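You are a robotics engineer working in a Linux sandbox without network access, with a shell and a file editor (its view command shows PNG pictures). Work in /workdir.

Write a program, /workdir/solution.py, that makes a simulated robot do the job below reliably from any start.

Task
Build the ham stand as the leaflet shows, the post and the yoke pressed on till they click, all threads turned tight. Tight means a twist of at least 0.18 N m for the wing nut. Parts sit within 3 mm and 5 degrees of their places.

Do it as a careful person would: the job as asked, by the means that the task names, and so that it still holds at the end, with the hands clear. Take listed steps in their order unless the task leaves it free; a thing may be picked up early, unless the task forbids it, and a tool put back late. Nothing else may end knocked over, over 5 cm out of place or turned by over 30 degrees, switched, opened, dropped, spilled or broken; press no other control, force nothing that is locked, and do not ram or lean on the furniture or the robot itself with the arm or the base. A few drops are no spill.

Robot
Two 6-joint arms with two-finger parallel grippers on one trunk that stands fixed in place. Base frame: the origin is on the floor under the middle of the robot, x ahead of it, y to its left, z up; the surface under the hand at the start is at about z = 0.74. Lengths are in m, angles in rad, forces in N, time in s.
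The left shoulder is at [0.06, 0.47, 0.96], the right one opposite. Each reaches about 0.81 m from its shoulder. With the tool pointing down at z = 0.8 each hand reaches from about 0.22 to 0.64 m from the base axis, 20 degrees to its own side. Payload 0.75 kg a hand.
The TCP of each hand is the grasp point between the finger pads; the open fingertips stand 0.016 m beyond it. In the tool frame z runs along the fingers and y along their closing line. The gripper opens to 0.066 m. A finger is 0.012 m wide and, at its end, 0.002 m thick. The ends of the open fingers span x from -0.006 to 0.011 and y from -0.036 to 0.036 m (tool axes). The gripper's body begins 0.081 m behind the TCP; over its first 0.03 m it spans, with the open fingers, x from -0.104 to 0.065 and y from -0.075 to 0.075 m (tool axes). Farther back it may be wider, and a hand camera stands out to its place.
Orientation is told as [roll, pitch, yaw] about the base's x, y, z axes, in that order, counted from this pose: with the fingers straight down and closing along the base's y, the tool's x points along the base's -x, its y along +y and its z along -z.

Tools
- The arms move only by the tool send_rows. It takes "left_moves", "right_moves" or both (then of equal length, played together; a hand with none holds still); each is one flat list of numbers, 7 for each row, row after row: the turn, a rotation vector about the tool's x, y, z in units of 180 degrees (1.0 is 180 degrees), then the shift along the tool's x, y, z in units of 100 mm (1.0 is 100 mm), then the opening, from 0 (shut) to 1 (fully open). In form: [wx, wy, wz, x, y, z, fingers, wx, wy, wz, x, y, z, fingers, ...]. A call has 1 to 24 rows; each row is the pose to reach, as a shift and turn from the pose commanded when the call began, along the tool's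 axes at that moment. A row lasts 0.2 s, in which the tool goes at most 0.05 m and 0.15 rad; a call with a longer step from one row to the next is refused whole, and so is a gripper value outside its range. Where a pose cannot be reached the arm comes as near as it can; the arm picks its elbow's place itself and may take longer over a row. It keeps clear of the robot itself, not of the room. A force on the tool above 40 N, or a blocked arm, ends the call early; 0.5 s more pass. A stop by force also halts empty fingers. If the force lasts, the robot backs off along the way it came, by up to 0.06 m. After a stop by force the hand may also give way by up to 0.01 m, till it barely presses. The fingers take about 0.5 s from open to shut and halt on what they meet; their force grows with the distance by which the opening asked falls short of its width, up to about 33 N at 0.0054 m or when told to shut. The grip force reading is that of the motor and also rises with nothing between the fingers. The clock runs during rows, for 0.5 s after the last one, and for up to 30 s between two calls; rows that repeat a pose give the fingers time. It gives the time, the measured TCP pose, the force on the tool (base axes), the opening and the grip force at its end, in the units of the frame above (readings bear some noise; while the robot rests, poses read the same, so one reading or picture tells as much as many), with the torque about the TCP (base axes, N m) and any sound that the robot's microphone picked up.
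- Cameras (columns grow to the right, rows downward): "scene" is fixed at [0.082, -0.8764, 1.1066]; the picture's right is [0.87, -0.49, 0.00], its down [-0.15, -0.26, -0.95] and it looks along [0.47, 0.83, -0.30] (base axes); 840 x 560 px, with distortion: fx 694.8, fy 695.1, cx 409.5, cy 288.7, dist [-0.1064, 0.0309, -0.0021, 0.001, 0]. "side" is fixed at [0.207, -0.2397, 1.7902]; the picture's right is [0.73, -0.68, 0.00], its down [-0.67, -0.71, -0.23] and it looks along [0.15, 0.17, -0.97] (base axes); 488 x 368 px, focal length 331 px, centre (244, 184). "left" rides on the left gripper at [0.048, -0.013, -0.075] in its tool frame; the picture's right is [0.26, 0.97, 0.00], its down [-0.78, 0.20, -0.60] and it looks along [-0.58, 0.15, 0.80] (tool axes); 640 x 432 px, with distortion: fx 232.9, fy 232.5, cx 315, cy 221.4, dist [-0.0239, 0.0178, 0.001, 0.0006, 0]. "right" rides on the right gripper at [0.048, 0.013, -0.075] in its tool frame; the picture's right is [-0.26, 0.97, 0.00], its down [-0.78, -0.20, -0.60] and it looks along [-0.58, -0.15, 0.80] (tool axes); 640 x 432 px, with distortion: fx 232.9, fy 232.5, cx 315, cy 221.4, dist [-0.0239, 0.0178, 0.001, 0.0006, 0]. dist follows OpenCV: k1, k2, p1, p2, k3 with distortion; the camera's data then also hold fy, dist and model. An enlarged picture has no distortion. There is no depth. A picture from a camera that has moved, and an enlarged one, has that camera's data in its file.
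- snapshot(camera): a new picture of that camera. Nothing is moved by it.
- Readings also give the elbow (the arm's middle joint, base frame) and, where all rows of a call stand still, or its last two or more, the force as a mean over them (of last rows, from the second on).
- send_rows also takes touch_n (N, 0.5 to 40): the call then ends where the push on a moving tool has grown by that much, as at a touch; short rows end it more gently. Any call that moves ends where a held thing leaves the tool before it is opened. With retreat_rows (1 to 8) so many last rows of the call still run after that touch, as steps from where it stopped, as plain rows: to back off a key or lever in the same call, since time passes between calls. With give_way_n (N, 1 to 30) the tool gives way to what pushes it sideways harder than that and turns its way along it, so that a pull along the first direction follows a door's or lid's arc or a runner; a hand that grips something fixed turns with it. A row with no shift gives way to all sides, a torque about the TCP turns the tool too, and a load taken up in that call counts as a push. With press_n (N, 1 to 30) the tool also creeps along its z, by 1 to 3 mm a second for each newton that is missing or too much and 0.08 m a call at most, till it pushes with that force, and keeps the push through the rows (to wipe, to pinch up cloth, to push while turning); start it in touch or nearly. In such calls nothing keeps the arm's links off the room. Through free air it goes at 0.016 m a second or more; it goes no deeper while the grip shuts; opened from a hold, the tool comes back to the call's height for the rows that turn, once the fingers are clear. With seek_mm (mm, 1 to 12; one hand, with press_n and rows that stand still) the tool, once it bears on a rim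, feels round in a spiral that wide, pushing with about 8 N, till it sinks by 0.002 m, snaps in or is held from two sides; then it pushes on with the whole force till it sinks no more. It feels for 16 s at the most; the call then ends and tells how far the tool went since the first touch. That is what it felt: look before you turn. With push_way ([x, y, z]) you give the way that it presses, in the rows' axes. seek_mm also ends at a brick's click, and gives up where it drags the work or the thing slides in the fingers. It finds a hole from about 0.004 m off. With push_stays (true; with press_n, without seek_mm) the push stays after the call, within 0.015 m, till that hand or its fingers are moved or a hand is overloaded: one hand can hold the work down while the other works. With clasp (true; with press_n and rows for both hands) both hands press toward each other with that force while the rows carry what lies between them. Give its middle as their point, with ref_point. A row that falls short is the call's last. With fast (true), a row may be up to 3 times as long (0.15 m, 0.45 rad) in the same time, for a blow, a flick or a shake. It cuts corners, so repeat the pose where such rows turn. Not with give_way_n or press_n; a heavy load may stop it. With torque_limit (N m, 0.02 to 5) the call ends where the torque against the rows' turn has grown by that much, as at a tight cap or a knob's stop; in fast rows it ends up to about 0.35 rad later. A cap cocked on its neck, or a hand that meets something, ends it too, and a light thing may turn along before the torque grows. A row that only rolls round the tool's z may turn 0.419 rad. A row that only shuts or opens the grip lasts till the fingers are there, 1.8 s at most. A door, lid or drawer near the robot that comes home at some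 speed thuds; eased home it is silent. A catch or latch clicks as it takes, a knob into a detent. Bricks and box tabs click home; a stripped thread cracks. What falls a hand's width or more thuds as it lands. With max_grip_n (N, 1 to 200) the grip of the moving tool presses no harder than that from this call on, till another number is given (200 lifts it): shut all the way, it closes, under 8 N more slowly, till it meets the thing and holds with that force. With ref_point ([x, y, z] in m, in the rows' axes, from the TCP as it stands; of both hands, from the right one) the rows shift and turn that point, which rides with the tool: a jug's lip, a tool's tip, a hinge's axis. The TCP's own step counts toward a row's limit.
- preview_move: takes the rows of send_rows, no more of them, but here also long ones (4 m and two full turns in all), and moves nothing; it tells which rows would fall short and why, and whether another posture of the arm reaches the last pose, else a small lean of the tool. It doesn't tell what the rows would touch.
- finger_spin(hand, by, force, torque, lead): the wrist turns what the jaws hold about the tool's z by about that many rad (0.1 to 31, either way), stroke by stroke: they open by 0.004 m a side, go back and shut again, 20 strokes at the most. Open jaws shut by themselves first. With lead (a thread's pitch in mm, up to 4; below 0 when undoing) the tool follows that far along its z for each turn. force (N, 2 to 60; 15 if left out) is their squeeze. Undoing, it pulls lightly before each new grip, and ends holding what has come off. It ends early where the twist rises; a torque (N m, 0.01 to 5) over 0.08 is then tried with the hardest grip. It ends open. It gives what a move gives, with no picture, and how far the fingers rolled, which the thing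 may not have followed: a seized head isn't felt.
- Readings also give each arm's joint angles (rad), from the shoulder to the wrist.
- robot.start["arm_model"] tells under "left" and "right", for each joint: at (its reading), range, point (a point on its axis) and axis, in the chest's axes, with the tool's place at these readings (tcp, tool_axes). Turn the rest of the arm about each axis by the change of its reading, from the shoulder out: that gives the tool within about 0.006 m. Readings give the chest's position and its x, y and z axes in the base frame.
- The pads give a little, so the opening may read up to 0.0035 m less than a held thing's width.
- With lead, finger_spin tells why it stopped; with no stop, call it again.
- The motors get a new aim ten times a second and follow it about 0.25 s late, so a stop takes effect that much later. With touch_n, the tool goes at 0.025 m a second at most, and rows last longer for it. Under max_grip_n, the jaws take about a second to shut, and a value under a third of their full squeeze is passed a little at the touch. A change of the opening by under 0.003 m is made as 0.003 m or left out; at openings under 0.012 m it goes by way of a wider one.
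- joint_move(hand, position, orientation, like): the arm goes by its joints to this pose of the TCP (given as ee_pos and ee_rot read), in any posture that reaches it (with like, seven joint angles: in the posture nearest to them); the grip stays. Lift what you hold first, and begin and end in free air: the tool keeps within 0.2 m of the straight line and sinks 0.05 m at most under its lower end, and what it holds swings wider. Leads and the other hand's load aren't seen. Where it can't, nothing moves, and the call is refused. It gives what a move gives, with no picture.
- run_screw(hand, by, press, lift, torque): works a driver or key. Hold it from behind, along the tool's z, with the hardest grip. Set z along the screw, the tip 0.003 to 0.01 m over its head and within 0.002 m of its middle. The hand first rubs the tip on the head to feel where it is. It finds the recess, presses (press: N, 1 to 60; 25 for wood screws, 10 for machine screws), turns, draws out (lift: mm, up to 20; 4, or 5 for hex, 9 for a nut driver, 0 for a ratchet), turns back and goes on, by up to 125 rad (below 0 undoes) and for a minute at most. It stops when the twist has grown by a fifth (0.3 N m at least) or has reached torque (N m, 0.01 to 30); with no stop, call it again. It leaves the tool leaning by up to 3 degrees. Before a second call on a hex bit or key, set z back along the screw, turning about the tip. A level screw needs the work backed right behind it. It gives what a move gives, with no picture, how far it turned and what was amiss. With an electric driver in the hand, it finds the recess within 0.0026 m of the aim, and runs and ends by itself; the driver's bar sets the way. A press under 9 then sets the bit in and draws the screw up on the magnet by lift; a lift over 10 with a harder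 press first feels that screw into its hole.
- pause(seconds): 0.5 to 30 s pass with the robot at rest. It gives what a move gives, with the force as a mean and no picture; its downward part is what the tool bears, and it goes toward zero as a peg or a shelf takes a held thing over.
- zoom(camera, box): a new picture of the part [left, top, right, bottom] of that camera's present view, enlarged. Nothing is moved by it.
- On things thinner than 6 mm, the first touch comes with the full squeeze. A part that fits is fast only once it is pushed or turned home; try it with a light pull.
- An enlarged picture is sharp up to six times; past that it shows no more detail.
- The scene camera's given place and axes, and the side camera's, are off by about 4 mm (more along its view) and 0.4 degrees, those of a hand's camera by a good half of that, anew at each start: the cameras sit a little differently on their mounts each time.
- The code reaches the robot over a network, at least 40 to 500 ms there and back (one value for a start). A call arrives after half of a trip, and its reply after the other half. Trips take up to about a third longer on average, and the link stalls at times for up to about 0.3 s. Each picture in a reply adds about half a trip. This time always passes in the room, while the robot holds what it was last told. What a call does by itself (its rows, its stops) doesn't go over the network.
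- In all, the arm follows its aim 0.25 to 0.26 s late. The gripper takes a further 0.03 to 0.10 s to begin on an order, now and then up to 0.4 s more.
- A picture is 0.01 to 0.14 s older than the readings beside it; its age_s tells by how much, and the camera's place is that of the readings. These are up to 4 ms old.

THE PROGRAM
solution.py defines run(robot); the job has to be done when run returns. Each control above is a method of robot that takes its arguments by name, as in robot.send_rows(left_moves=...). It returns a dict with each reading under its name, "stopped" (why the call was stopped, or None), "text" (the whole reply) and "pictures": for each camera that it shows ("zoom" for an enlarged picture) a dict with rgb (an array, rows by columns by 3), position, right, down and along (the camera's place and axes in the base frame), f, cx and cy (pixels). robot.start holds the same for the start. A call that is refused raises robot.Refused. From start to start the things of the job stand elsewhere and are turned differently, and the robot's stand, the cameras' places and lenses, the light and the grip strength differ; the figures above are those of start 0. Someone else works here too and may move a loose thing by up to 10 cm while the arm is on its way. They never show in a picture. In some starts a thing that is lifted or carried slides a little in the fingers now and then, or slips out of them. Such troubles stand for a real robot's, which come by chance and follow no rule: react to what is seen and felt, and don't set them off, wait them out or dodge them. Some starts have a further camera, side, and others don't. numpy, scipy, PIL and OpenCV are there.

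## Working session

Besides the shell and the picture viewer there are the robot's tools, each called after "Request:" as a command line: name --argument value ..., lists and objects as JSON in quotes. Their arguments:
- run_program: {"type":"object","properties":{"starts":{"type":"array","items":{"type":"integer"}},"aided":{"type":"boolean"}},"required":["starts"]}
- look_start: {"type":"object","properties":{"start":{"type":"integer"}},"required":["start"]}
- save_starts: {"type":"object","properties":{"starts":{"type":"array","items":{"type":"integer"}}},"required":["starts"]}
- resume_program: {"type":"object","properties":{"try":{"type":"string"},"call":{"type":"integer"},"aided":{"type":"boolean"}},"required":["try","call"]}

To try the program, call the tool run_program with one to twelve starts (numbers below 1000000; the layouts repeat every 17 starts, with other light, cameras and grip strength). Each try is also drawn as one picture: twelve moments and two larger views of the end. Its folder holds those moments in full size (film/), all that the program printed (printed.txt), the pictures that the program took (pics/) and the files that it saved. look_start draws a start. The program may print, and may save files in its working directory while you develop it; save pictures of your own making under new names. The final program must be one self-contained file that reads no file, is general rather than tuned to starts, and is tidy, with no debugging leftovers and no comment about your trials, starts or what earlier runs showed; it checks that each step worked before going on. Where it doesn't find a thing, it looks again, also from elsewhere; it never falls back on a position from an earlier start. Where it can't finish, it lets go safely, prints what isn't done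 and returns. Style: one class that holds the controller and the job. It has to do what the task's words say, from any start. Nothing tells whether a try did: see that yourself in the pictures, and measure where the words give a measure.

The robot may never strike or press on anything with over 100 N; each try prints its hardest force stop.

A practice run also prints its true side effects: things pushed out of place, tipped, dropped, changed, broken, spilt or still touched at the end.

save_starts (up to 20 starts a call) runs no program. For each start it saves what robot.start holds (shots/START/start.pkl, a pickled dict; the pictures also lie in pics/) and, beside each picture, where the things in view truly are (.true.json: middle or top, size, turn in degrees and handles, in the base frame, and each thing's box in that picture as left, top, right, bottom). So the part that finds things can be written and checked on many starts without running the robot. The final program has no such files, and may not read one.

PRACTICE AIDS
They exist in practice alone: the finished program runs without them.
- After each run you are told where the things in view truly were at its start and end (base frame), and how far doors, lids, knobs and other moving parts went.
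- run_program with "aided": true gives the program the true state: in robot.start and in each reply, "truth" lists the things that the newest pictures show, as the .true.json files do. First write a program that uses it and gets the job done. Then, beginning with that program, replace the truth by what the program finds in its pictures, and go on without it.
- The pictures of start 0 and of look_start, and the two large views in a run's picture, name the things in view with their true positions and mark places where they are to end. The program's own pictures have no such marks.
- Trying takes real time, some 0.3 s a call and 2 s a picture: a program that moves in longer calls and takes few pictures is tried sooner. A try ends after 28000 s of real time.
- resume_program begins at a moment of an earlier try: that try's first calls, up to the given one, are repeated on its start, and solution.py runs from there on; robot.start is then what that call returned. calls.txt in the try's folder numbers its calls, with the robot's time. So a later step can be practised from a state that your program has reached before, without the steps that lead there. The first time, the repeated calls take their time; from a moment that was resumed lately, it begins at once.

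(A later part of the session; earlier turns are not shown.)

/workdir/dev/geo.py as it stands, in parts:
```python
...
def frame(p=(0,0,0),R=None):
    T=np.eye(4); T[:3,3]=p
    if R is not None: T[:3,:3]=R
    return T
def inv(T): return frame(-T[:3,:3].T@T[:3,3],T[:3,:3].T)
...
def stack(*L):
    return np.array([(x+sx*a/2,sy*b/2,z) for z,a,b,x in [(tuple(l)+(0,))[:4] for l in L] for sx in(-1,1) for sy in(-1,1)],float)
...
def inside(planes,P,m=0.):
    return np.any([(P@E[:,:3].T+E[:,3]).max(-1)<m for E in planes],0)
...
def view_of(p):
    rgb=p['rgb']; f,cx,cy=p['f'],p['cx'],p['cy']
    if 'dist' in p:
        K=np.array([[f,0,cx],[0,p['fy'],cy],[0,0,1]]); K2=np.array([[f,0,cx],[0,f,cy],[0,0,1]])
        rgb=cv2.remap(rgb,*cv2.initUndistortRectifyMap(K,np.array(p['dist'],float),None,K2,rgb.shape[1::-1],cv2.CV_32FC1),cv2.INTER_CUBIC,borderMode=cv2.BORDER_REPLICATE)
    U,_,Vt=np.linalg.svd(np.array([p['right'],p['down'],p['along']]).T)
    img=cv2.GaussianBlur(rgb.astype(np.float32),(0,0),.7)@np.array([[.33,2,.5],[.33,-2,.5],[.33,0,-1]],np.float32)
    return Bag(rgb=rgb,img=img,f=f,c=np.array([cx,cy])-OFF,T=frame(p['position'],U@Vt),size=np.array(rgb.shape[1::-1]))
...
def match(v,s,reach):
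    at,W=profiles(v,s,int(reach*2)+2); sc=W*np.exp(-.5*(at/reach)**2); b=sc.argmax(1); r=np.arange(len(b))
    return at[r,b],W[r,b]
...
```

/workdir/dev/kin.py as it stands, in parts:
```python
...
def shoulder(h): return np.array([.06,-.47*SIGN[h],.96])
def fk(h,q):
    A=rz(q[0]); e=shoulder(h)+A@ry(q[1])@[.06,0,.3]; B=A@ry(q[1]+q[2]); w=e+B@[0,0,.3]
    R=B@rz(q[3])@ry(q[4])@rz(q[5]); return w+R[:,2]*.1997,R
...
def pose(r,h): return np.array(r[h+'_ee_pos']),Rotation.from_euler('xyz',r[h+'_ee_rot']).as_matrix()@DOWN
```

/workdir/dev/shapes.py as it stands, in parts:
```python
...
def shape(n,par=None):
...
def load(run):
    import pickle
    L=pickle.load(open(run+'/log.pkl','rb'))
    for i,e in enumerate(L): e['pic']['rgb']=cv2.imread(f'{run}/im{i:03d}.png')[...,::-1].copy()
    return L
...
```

View /workdir/pics/a.png

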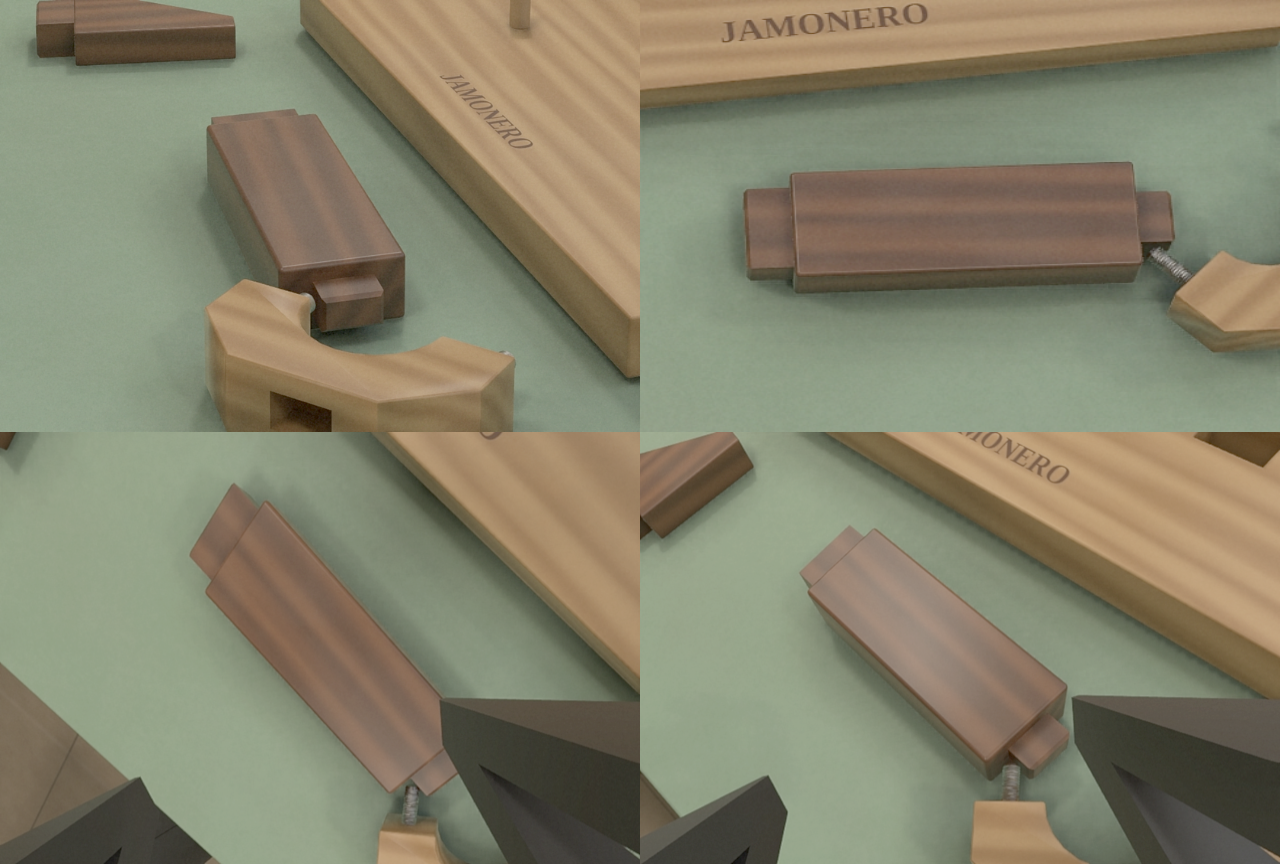

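```bash
cd /workdir/dev; python3 - <<'E'
from shapes import *
np.set_printoptions(precision=5,suppress=True,linewidth=160)
L=load('/workdir/runs/005_start3')
for e in (L[0],L[3],L[22],L[23],L[25]):
    p=e['pic']; print({k:(v if k!='rgb' else v.shape) for k,v in p.items()}); print(len(e['r']),list(e['r'])[:4], list(e))
    if e['tag'][0] in SIGN: print((inv(frame(*pose(e['r'],e['tag'][0])))@view_of(p).T)[:3].ravel())
E
sed -n 1,12p /workdir/runs/005_start3/calls.txt | cut -c1-200; grep -n "zoom" /workdir/runs/005_start3/calls.txt | head -3 | cut -c1-200
```

```text
{'position': array([ 0.2063, -0.8838,  1.1435]), 'right': array([ 0.9443, -0.3291,  0.    ]), 'down': array([-0.1004, -0.2881, -0.9523]), 'along': array([ 0.3134,  0.8993, -0.3051]), 'f': 1407.5, 'cx': 248.9, 'cy': 154.0, 'age_s': 0.05, 'rgb': (564, 840, 3)}
21 ['stopped', 'clock', 'left_ee_pos', 'left_ee_rot'] ['tag', 'pic', 'r']
{'position': array([ 0.2063, -0.8838,  1.1435]), 'right': array([ 0.9443, -0.3291,  0.    ]), 'down': array([-0.1004, -0.2881, -0.9523]), 'along': array([ 0.3134,  0.8993, -0.3051]), 'f': 4078.9, 'cx': 1303.8, 'cy': -30.3, 'age_s': 0.035, 'rgb': (564, 840, 3)}
21 ['stopped', 'clock', 'left_ee_pos', 'left_ee_rot'] ['tag', 'pic', 'r']
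{'position': array([0.2955, 0.2036, 0.937 ]), 'right': array([ 0.9794, -0.055 ,  0.1943]), 'down': array([-0.1761, -0.7034,  0.6886]), 'along': array([ 0.0988, -0.7086, -0.6987]), 'f': 232.9, 'cx': 315.0, 'cy': 221.4, 'fy': 232.5, 'dist': array([-0.0239,  0.0178,  0.001 ,  0.0006,  0.    ]), 'model': 'radial', 'age_s': 0.042, 'rgb': (432, 640, 3)}
23 ['stopped', 'clock', 'left_ee_pos', 'left_ee_rot'] ['tag', 'pic', 'r']
[ 0.25761 -0.77468 -0.5775   0.04796  0.96625  0.20774  0.15235 -0.01204  0.00194 -0.59725  0.80205 -0.07499]
{'position': array([0.2955, 0.2037, 0.9369]), 'right': array([ 0.9794, -0.055 ,  0.1943]), 'down': array([-0.1761, -0.7035,  0.6885]), 'along': array([ 0.0988, -0.7085, -0.6987]), 'f': 1093.4, 'cx': 392.9, 'cy': 660.5, 'age_s': 0.031, 'rgb': (435, 640, 3)}
23 ['stopped', 'clock', 'left_ee_pos', 'left_ee_rot'] ['tag', 'pic', 'r']
[ 0.2576  -0.77474 -0.57742  0.04806  0.96625  0.20775  0.15233 -0.01209  0.00194 -0.59717  0.80211 -0.07491]
{'position': array([0.2847, 0.1095, 0.9507]), 'right': array([-0.0053,  0.9922,  0.1248]), 'down': array([ 0.8594, -0.0593,  0.5078]), 'along': array([ 0.5113,  0.1099, -0.8524]), 'f': 1087.5, 'cx': 402.4, 'cy': 664.5, 'age_s': 0.045, 'rgb': (435, 640, 3)}
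23 ['stopped', 'clock', 'left_ee_pos', 'left_ee_rot'] ['tag', 'pic', 'r']
[ 0.25693 -0.7762  -0.57576  0.04695  0.96643  0.20644  0.15295 -0.01242  0.00014 -0.59573  0.80318 -0.07511]
1 1.4 s joint_move
2 2.7 s joint_move
3 2.9 s zoom
4 3.1 s zoom
5 3.3 s zoom
6 3.5 s zoom
7 3.7 s zoom
8 3.9 s zoom
9 4.1 s zoom
10 4.3 s zoom
11 4.5 s zoom
12 4.7 s zoom
3:3 2.9 s zoom
4:4 3.1 s zoom
5:5 3.3 s zoom
```

```bash
mkdir -p /workdir/src; cd /workdir/src; cat > a_geometry.py <<'E'
"""Builds the ham stand: ring, cradle, post, brace, yoke, bar and two wing nuts, in the leaflet's order.

The parts are found by their colour and outline and measured by fitting their edges in the pictures. One Kalman filter
holds the poses of all parts and cameras together with the arms' errors, so every picture also calibrates the robot.
A planner picks arm and grasp for each part, with stops on the way where a part has to change hands or be stood up.
Lengths are in metres, except in the tables of shapes and grasps, which are in millimetres.
"""
import itertools
from types import SimpleNamespace as Bag

import cv2
import numpy as np
from numpy.linalg import inv, norm
from scipy import ndimage
from scipy.spatial import ConvexHull
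from scipy.spatial.transform import Rotation

MM = 0.001
TABLE = 0.74
X, Y, Z = 0, 1, 2
UP = np.array([0.0, 0.0, 1.0])


# ---------------------------------------------------------------- rigid frames (4 x 4, singly or stacked)

def shift(place):
    place = np.asarray(place, float)
    T = np.tile(np.eye(4), place.shape[:-1] + (1, 1))
    T[..., :3, 3] = place
    return T


def turn(axis, angle):
    T = shift(np.zeros(np.shape(angle) + (3,)))
    i, j = (axis + 1) % 3, (axis + 2) % 3
    T[..., i, i] = T[..., j, j] = np.cos(angle)
    T[..., j, i] = np.sin(angle)
    T[..., i, j] = -np.sin(angle)
    return T


def frame(place, axes):
    T = shift(place)
    T[..., :3, :3] = axes
    return T


def apply(T, points):
    return np.asarray(points) @ np.swapaxes(T[..., :3, :3], -1, -2) + (T[:, None, :3, 3] if T.ndim > 2 else T[:3, 3])


def nudge(T, step):
    """T, shifted and turned about its own origin by a six-vector."""
    return frame(T[:3, 3] + step[:3], Rotation.from_rotvec(step[3:]).as_matrix() @ T[:3, :3])


def offset(A, B):
    """The six-vector that nudges A to B."""
    return np.r_[B[:3, 3] - A[:3, 3], Rotation.from_matrix(B[:3, :3] @ A[:3, :3].T).as_rotvec()]


def carry_over(T, point):
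    """Maps a small motion of the frame T, in its own axes, to the motion of a point riding with it."""
    A = np.kron(np.eye(2), T[:3, :3])
    A[:3, 3:] = np.cross(T[:3, :3].T, point - T[:3, 3]).T
    return A


def spread(lengths, degrees):
    """Standard deviations of a pose, from millimetres and degrees."""
    return np.r_[np.broadcast_to(lengths, 3) * MM, np.radians(np.broadcast_to(degrees, 3))]


def raised(T, height):
    return shift(height * UP) @ T


def backed(T, distance):
    return T @ shift(-distance * UP)


def tilt(T):
    return np.arccos(np.clip(abs(T[..., 2, 2]), 0, 1))


# ---------------------------------------------------------------- the arms

SIDES = {'left': 1, 'right': -1}
DOWN = turn(Y, np.pi)
LINKS = [((0, 0, 0), Z), ((0, 0, 0), Y), ((0.0595, 0, 0.3), Y), ((0, 0, 0.3), Z), ((0, 0, 0), Y), ((0, 0, 0), Z)]
WRIST_TO_TOOL = 0.1997
FULL_OPENING = 0.066
LOWEST = np.array([-2.0, -1.2, 0.48, -2.5, 0.3, -2.9])
HIGHEST = np.array([2.0, 1.14, 2.7, 2.5, 2.1, 2.9])
STIFFNESS = np.array([43, 265, 227, 78, 37, 11.5])
SAG = np.array([0, 2.7, 3, 13.5, 10, 0]) * 1e-3
STICTION = np.array([4.7, 2, 8, 2.5, 2, 5]) * 1e-3
STICTION_UNDER_LOAD = np.array([0, 1.6, 0, 3, 4, 0]) * 1e-3


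def joint_frames(q):
    """The frames of the six joints and of the tool, from the shoulder."""
    frames = [np.eye(4)]
    for (reach, axis), angle in zip(LINKS, np.moveaxis(q, -1, 0)):
        frames.append(frames[-1] @ shift(reach) @ turn(axis, angle))
    return frames[1:] + [frames[-1] @ shift(WRIST_TO_TOOL * UP)]


def tool_of(q):
    return joint_frames(q)[-1]


def joints_for(T):
    """Joint angles, elbow up, for tool frames taken from the shoulder; not a number where they are out of reach."""
    wrist = T[..., :3, 3] - WRIST_TO_TOOL * T[..., :3, 2]
    upper, fore = norm(LINKS[2][0]), LINKS[3][0][2]
    crank = np.arctan2(LINKS[2][0][0], LINKS[2][0][2])
    cosine = ((wrist ** 2).sum(-1) - upper ** 2 - fore ** 2) / (2 * upper * fore)
    bend = np.arccos(np.where(abs(cosine) <= 1, cosine, np.nan))
    swing = np.arctan2(wrist[..., 1], wrist[..., 0])
    slope = np.arctan2(norm(wrist[..., :2], axis=-1), wrist[..., 2])
    slope = slope - np.arctan2(fore * np.sin(bend), upper + fore * np.cos(bend))
    M = turn(Y, -slope - bend) @ turn(Z, -swing) @ T
    return np.stack([swing, slope - crank, bend + crank, np.arctan2(M[..., 1, 2], M[..., 0, 2]),
                     np.arccos(np.clip(M[..., 2, 2], -1, 1)), np.arctan2(M[..., 2, 1], -M[..., 2, 0])], -1)


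def mechanics(q, load=0.0):
    """The tool's Jacobian and the joints' gravity torques."""
    frames = joint_frames(q)
    places = np.array([T[:3, 3] for T in frames])
    axes = np.array([T[:3, axis] for T, (_, axis) in zip(frames, LINKS)])
    torque = np.zeros(6)
    for last, near, far, share, mass in ((1, 1, 2, 0.5, 0.8), (2, 2, 3, 0.5, 0.7), (5, 5, 6, 0.4, 0.85),
                                         (5, 5, 6, 1, load)):
        centre = places[near] + share * (places[far] - places[near])
        torque[:last + 1] -= 9.81 * mass * np.cross(axes, centre - places[:6])[:last + 1, 2]
    return np.r_[np.cross(axes, places[6] - places[:6]).T, axes.T], torque


def strain(q):
    """How awkward postures are; infinite outside the joints' ranges."""
    room = np.nan_to_num(np.minimum(q - LOWEST, HIGHEST - q), nan=-1)
    cost = (np.clip(1 - room / [0.3, 0.15, 0.4, 0.6, 0.4, 0.3], 0, 1) ** 2).sum(-1)
    return np.where((room > 0).all(-1), cost, np.inf)


# ---------------------------------------------------------------- shapes, as unions of convex solids

def block(*levels, x=0):
    """Corners of rectangles, given as (height, length, width)."""
    return np.array([(x + u * a / 2, v * b / 2, z) for z, a, b in levels
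                     for u, v in ((-1, -1), (-1, 1), (1, 1), (1, -1))])


def lathe(*levels, x=0, y=0, corners=24):
    """Corners of circles, given as (height, diameter)."""
    angles = np.arange(corners) * 2 * np.pi / corners
    return np.array([(x + d / 2 * np.cos(a), y + d / 2 * np.sin(a), z) for z, d in levels for a in angles])


def prism(outline, thickness, axis):
    return np.concatenate([np.insert(np.array(outline, float), axis, s * thickness / 2, 1) for s in (-1, 1)])


def box(*ranges):
    return np.array(list(itertools.product(*ranges)), float)


def both_sides(solids, axis):
    return [V * np.where(np.arange(3) == axis, s, 1) for s in (-1, 1) for V in solids]


def yoke_solids():
    angles = np.linspace(0, np.pi / 2, 7)
    trough = np.c_[27 * np.sin(angles), 50 - 27 * np.cos(angles)]
    outside = [[(0, 0), (15, 0)], [(15, 0), (30, 0)], [(30, 0)], [(30, 0), (56, 24)], [(56, 24)], [(56, 24), (56, 50)]]
    half = [prism(np.r_[trough[k:k + 2], outside[k]], 32, X) for k in range(6)]
    return both_sides(half + [lathe((50, 7.9), (71.2, 7.9), (72.2, 5.9), y=42, corners=20)], Y)


def finger_solids(gap):
    blade = np.r_[box((-1.3, 8.6), (0.37, 2.1), (17.5,)), box((20.1,), (4.65, 23.6), (-36.6,)),
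                  box((-22.8, 20.1), (5.8, 23.9), (-51.4,))]
    knuckle = lathe((4.5, 17), (25.4, 17), x=21, y=-50.6, corners=12)[:, [0, 2, 1]]
    return both_sides([V + [0, gap / MM / 2, 0] for V in (blade, knuckle, box((-22, 20), (5.8, 24.5), (-85, -51)))], Y)


PALM = [box((-24, 22), (-75, 75), (-96, -68)), box((-25, 36), (-45, 45), (-135, -92)),
        box((-28, 28), (-30, 30), (-225, -135)), box((38, 66), (-32, 32), (-94, -66)),
        prism([(-62, -137), (-30, -120), (-94, -86), (-107, -110)], 56, Y)]
FOREARM = [box((-30, 30), (-30, 30), (-20, 320))]

# Solids, rims of holes (with the way they open) and the radius of the edges.
SHAPES = {
    'board': ([block((-24.2, 380, 160), (0, 380, 160)), lathe((0, 9.9), (23, 9.9), (24, 7.9), x=-90)],
              [(block((0, 19.1, 39.1), x=140), 1), (block((0, 35.1, 19.2), x=94.6), 1)], 0.5),
    'ring': ([lathe((0, 42), (8.5, 42), corners=48)], [(lathe((8.5, 11.1)), 1), (lathe((0, 11.1)), -1)], 0.5),
    'cradle': ([lathe((0, 38.4), (13.9, 38.4), corners=32), block((13.9, 42, 39.4), (16.7, 42, 37.4))]
               + both_sides([prism([(19.7, 13.9), (18.7, 16.7), (50.8, 39.2), (52.2, 36.9)], 42, X)], Y), [], 0),
    'post': ([block((0, 28, 50), (140, 28, 50)), block((0, 18.2, 38.3), (-17.9, 18.2, 38.3), (-19.4, 15.2, 35.3)),
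              block((140, 14, 24.2), (153.5, 14, 24.2), (155, 11, 21.2))], [], 1.5),
    'brace': ([prism([(28, 0), (28, 80.2), (14.1, 80.2), (-28, 14.1), (-28, 0)], 18, Y),
               block((0, 34.4, 18), (-17.7, 34.4, 18), (-19.2, 31.4, 15), x=-3)], [], 0.8),
    'yoke': (yoke_solids(), [(block((0, 14.3, 24.7)), -1)], 0.5),
    'bar': ([block((0, 26, 112), (14, 26, 112))],
            [(lathe((z, 9.7), y=y), way) for y in (-42, 42) for z, way in ((14, 1), (0, -1))], 0.5),
    'nut': ([lathe((0, 20), (12.1, 20), corners=32)]
            + both_sides([prism([(9.8, 1.2), (19.7, 11), (19.7, 20.4), (17.5, 23), (11.6, 23), (6.6, 12.1)], 3.9, Y)], X),
            [(lathe((12.1, 9)), 1)], 0.5),
}


def body_of(solids):
    """Corners and face planes of convex solids, in metres."""
    solids = [V * MM for V in solids]
    planes = [np.unique(ConvexHull(V).equations.round(7) + 0.0, axis=0) for V in solids]
    corners = np.concatenate(solids)
    centre = (corners.min(0) + corners.max(0)) / 2
    return Bag(solids=solids, planes=planes, corners=corners, centre=centre, radius=norm(corners - centre, axis=1).max())


def distance_to(body, points):
    """How far points lie outside a body; negative inside."""
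    return np.min([(points @ E[:, :3].T + E[:, 3]).max(-1) for E in body.planes], 0)


def skin_of(solids, spacing):
    """Points all over the faces of solids, corners included, in metres."""
    points = []
    for V in solids:
        hull = ConvexHull(V)
        points.append(V[hull.vertices])
        for a, b, c in V[hull.simplices]:
            n = int(2 * max(norm(b - a), norm(c - a), norm(c - b)) / spacing) + 1
            u, v = np.array([(i, j) for i in range(n + 1) for j in range(n + 1 - i)]).T / n
            points.append(a + np.outer(u, b - a) + np.outer(v, c - a))
    points = np.concatenate(points)
    return points[np.unique((points / spacing).round(), axis=0, return_index=True)[1]] * MM


def edge_model(solids, rims=(), fillet=0, spacing=0.8):
    """A body with points along its edges, each with its direction and the normals of the two faces that meet there."""
    model, edges = body_of(solids), []
    for V in model.solids:
        hull = ConvexHull(V)
        normals = hull.equations[:, :3]
        for face, (corners, neighbours) in enumerate(zip(hull.simplices, hull.neighbors)):
            edges += [(V[corners[k - 1]], V[corners[k - 2]], normals[face], normals[other])
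                      for k, other in enumerate(neighbours) if other > face and normals[face] @ normals[other] < 0.99999]
    for loop, way in rims:
        edges += [(p * MM, q * MM, way * UP, way * UP) for p, q in zip(loop, np.roll(loop, 1, 0))]
    rows = []
    for p, q, a, b in edges:
        count = max(1, int(norm(q - p) / MM / spacing))
        rows += [(p + (q - p) * (k + 0.5) / count, (q - p) / count, a, b) for k in range(count)]
    points, steps, a, b = np.swapaxes(rows, 0, 1)
    along, flatness = steps / norm(steps, axis=1)[:, None], (a * b).sum(1)
    angles = (np.arange(36)[:, None] + 0.37) * np.pi / 18
    around = points[:, None] + 0.1 * MM * (a[:, None] * np.cos(angles) + np.cross(along, a)[:, None] * np.sin(angles))
    filled = (distance_to(model, around) < 0).mean(1)
    rim, bare = flatness > 0.99999, filled < 0.54 - np.arccos(flatness.clip(-1, 1)) / (2 * np.pi)
    keep = rim | bare | ((abs(filled - 0.5) > 0.06) & (filled < 0.94))
    model.points, model.steps, model.a, model.b = points[keep], steps[keep], a[keep], b[keep]
    model.crease = (rim | ~bare | (flatness < 0.9))[keep]
    model.fillet = (bare & ~rim)[keep] * fillet * MM
    return model


# ---------------------------------------------------------------- pictures

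def view_of(picture):
    """A picture without distortion, with the colour channels that edges are sought in."""
    rgb, f, cx, cy = picture['rgb'], picture['f'], picture['cx'], picture['cy']
    if 'dist' in picture:
        lens, plain = (np.array([[f, 0, cx], [0, fy, cy], [0, 0, 1]]) for fy in (picture['fy'], f))
        maps = cv2.initUndistortRectifyMap(lens, np.array(picture['dist']), None, plain, rgb.shape[1::-1], cv2.CV_32FC1)
        rgb = cv2.remap(rgb, *maps, cv2.INTER_CUBIC, borderMode=cv2.BORDER_REPLICATE)
    smooth = cv2.GaussianBlur(rgb.astype(np.float32), (0, 0), 0.7)
    channels = smooth @ np.float32([[0.33, 2, 0.5], [0.33, -2, 0.5], [0.33, 0, -1]])
    axes = Rotation.from_matrix(np.array([picture['right'], picture['down'], picture['along']]).T).as_matrix()
    return Bag(rgb=rgb, channels=channels, f=f, centre=np.array([cx, cy]) - 0.5, size=np.array(rgb.shape[1::-1]),
               T=frame(picture['position'], axes))


def project(view, points):
    local = (np.asarray(points) - view.T[:3, 3]) @ view.T[:3, :3]
    return local[..., :2] / np.maximum(local[..., 2:], 0.003) * view.f + view.centre, local[..., 2]


def point_at(view, pixel, height):
    ray = view.T[:3, :3] @ np.r_[(pixel - view.centre) / view.f, 1]
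    return view.T[:3, 3] + ray * (height - view.T[2, 3]) / min(ray[2], -1e-3)


def in_picture(view, pixels, depth, border=3):
    return (depth > 0.02) & (pixels > border).all(-1) & (pixels < view.size - 1 - border).all(-1)


def silhouette(view, body, T):
    mask = np.zeros(view.size[::-1], np.uint8)
    for V in body.solids:
        pixels, depth = project(view, apply(T, V))
        if depth.min() > 0.003:
            cv2.fillConvexPoly(mask, cv2.convexHull((pixels * 8).round().astype(np.int32)), 1, shift=3)
    return mask


def hidden(body, eye, points, margin):
    """Which points the body, grown by a margin, hides from the eye; all in the body's frame."""
    rays, centre = points - eye, body.centre - eye
    nearest = rays * np.clip(rays @ centre / (rays ** 2).sum(1), 0, 1)[:, None]
    near = np.flatnonzero(norm(nearest - centre, axis=1) < body.radius + 2 * MM)
    out = np.zeros(len(points), bool)
    for E in body.planes if len(near) else ():
        rate = rays[near] @ E[:, :3].T + 1e-12
        crossing = (margin - E[:, :3] @ eye - E[:, 3]) / rate
        out[near] |= np.where(rate < 0, crossing, 0).max(1).clip(0) < np.where(rate > 0, crossing, 1).min(1).clip(max=1)
    return out


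def edge_points(view, model, T, screens, spacing):
    """Visible points of a model's edges, some pixels apart, with their normals and how those move with the pose."""
    eye = apply(inv(T), view.T[:3, 3])
    front_a, front_b = (((eye - model.points) * normal).sum(1) > 0 for normal in (model.a, model.b))
    k = np.flatnonzero((front_a != front_b) | (front_a & model.crease))
    pixels, depth = project(view, apply(T, model.points[k]))
    steps = project(view, apply(T, model.points[k] + model.steps[k]))[0] - pixels
    length = norm(steps, axis=1)
    keep = in_picture(view, pixels, depth) & (length * depth > 0.25 * view.f * norm(model.steps[k], axis=1))
    keep &= np.diff(np.r_[0, np.cumsum(length * keep) // spacing]) > 0
    k, along = k[keep], steps[keep] / length[keep, None]
    keep = ~hidden(model, eye, model.points[k], -0.1 * MM)
    for body, place, margin in screens:
        back = inv(place)
        keep &= ~hidden(body, apply(back, view.T[:3, 3]), apply(back @ T, model.points[k]), margin)
    k, along = k[keep], along[keep]
    middle = model.a[k] + model.b[k]
    out = np.cross(model.steps[k], eye - model.points[k])
    out = np.where((front_a != front_b)[k, None], out * np.sign((out * middle).sum(1))[:, None], middle)
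    rounding = out / (norm(out, axis=1)[:, None] + 1e-15) - middle / ((middle ** 2).sum(1)[:, None] / 2).clip(0.5)
    points = apply(T, model.points[k] + model.fillet[k, None] * rounding)
    pixels, depth = project(view, points)
    normals = np.c_[-along[:, 1], along[:, 0]]
    rate = np.c_[normals * view.f, -((pixels - view.centre) * normals).sum(1)] / depth[:, None] @ view.T[:3, :3].T
    return Bag(pixels=pixels, along=along, normals=normals, depth=depth, outline=(front_a != front_b)[k],
               J=np.c_[rate, np.cross(points - T[:3, 3], rate)])


def edges_across(view, points, reach):
    """Places and strengths of the picture's edges along the normals of the points."""
    steps = np.arange(-reach - 1, reach + 2)
    lines = points.pixels[:, None] + points.normals[:, None] * steps[:, None]
    colour = np.mean([cv2.remap(view.channels, np.float32(lines + aside * points.along[:, None]), None, cv2.INTER_LINEAR,
                                borderMode=cv2.BORDER_REPLICATE) for aside in (-1.5, 0, 1.5)], 0)
    slope = norm(colour[:, 2:] - colour[:, :-2], axis=2)
    before, after = np.roll(slope, 1, 1), np.roll(slope, -1, 1)
    places = steps[1:-1] + np.clip(0.5 * (before - after) / np.minimum(before + after - 2 * slope, -1e-6), -0.5, 0.5)
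    contrast = (slope / (cv2.blur(colour[:, 1:-1, 0], (7, 1)) + 25)) ** 2
    strength = np.where((slope > before) & (slope >= after), contrast / (contrast + 0.01), 0)
    strength[:, [0, -1]] = 0
    return places, strength


def coarse_step(view, points, covariance):
    """The likely step of a pose that brings most of its edge points onto edges, by an annealed random search."""
    random, root = np.random.default_rng(0), np.linalg.cholesky(covariance)
    A = points.J @ root
    reach = int(np.clip(3 * np.percentile(norm(A, axis=1), 90), 4, 80))
    strength = np.pad(edges_across(view, points, reach)[1], ((0, 0), (25, 25)))
    trials, width, scatter = np.r_[np.zeros((1, 6)), random.normal(size=(1500, 6))], max(1.2, reach / 10), 0.5
    for _ in range(7):
        near = range(-int(2.5 * width), int(2.5 * width) + 1)
        reward = np.max([np.roll(strength, k, 1) * np.float32(np.exp(-0.5 * (k / width) ** 2)) for k in near], 0)
        index = np.clip(np.rint(trials @ A.T).astype(int) + reach + 25, 0, reward.shape[1] - 1)
        best = trials[np.argsort(0.003 * (trials ** 2).sum(1) - reward[np.arange(len(A)), index].mean(1))[:40]]
        jump = np.linalg.cholesky(inv(A.T @ A / len(A) / width ** 2 + np.eye(6) / scatter ** 2))
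        trials = np.r_[best, np.repeat(best, 20, 0) + 0.6 * random.normal(size=(800, 6)) @ jump.T]
        width, scatter = max(1.2, 0.7 * width), 0.8 * scatter
    return root @ best[0]


def fit_edges(view, model, guess, covariance, screens):
    """Fits a model to the picture. Gives pose, score and what the edges tell of the pose, or None if too few show."""
    T, prior = guess, inv(covariance)
    for search in (covariance, 0.3 * covariance, 0.05 * covariance):
        points = edge_points(view, model, T, screens, 5)
        if len(points.J) < 10:
            return None
        if np.mean((points.J @ search * points.J).sum(1)) > 1.5:
            T = nudge(T, coarse_step(view, points, search))
    for reach in (2.5, 2, 1.5, 1.2, 1.2):
        points = edge_points(view, model, T, screens, 3)
        J, step = points.J, np.zeros(6)
        if len(J) < 16:
            return None
        places, strength = edges_across(view, points, int(2 * reach) + 2)
        best = np.arange(len(J)), (strength * np.exp(-0.5 * (places / reach) ** 2)).argmax(1)
        miss, strength = places[best], strength[best]
        noise = (0.4 ** 2 + (0.15 * MM * view.f / points.depth) ** 2) * max(1, len(J) / 25)
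        for _ in range(4):
            weight = strength / (1 + (2 * (miss - J @ step) / reach) ** 2) ** 2 / noise
            information = J.T * weight @ J
            step = np.linalg.solve(information + prior, J.T * weight @ miss - prior @ offset(guess, T))
        T = nudge(T, step)
    miss = miss - J @ step
    score = np.average(strength * np.exp(-0.5 * miss ** 2), weights=np.where(points.outline, 1, 0.5))
    return Bag(T=T, score=score, count=len(J), information=information,
               pull=information @ offset(guess, T) + J.T * weight @ miss)


def colours_of(view):
    """Masks of the table, of wood, of dark wood and of colourless things, by their tone against the table's."""
    logs = np.log(cv2.GaussianBlur(view.rgb.astype(np.float32), (0, 0), 0.7) + 4)
    tone = np.dstack([logs.mean(2), logs[..., 0] - logs[..., 1], logs[..., 1] - logs[..., 2]])
    green = (tone[..., 1] < -0.04) & (tone[..., 2] > 0.06) & (tone[..., 0] > 3.5)
    light, red, yellow = np.moveaxis(tone - (np.median(tone[green], 0) if green.any() else 0), 2, 0)
    wood = red > 0.28
    table = (red < 0.085) & (red > -0.12) & (yellow > -0.09) & (light > -1.2)
    return dict(table=table, wood=wood, dark=wood & (light + 2 * yellow < -0.15), plain=~table & ~wood)


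def outline_matches(view, body, rests, place, blob, known):
    """Resting poses near a place, best first, rated by how well their outline covers a blob; 'known' pixels count."""
    scale = min(1.0, 28 * project(view, place)[1] / (view.f * body.radius))
    origin = project(view, place)[0] - 64 / scale
    window = Bag(T=view.T, f=view.f * scale, centre=(view.centre - origin) * scale, size=np.array([128, 128]))
    warp = np.c_[np.eye(2), -origin] * scale
    blob, known = (cv2.warpAffine(np.float32(mask), warp, (128, 128)) for mask in (blob, known))
    blob, known, matches = np.pad(blob, 16), np.pad(known, 16), []
    for rest, period in rests:
        for yaw in np.radians(np.arange(0, period, 10)):
            T = turn(Z, yaw) @ rest
            T[:2, 3] += place[:2] - apply(T, body.centre)[:2]
            for _ in range(2):
                mask = np.float32(silhouette(window, body, T))
                shared, seen = (cv2.matchTemplate(image, mask, cv2.TM_CCORR) for image in (blob, known))
                rating = 2 * shared / (seen + blob.sum() + 0.15 * (mask.sum() - seen) + 1)
                best = np.unravel_index(rating.argmax(), rating.shape)
                centre = apply(T, body.centre)
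                T = shift(point_at(window, project(window, centre)[0] + best[::-1] - 16, centre[2]) - centre) @ T
            matches.append((rating[best], T))
    return sorted(matches, key=lambda match: -match[0])
E
cd /workdir/dev; cat > u1.py <<'E'
import sys,time,pickle; sys.path.insert(0,'/workdir/src')
from a_geometry import *
import kin
q=np.array([.5,.3,1.4,.2,1.3,.5]); T=tool_of(q); print(abs(joints_for(T)-q).max(), T[:3,3]+kin.shoulder('right')-kin.fk('right',q)[0])
import t7 as _
E
sed -i '/import t7/d' u1.py; cat >> u1.py <<'E'
print(mechanics(q)[1])
t=time.time(); M={n:edge_model(*SHAPES[n]) for n in SHAPES}; print(time.time()-t,{n:len(m.points) for n,m in M.items()})
print(len(skin_of(finger_solids(.02),7)),len(skin_of(PALM,16)),len(skin_of(FOREARM,40)))
E
python3 u1.py
```

```text
4.440892098500626e-16 [-0.00041919 -0.00022901  0.00014776]
[ 0.00000000e+00  6.38112408e+00  3.59780893e+00 -1.26444419e-01
  9.04750846e-02  8.13655783e-18]
0.5194447040557861 {'board': 3862, 'ring': 816, 'cradle': 2018, 'post': 1930, 'brace': 1012, 'yoke': 2718, 'bar': 852, 'nut': 854}
498 385 81
```

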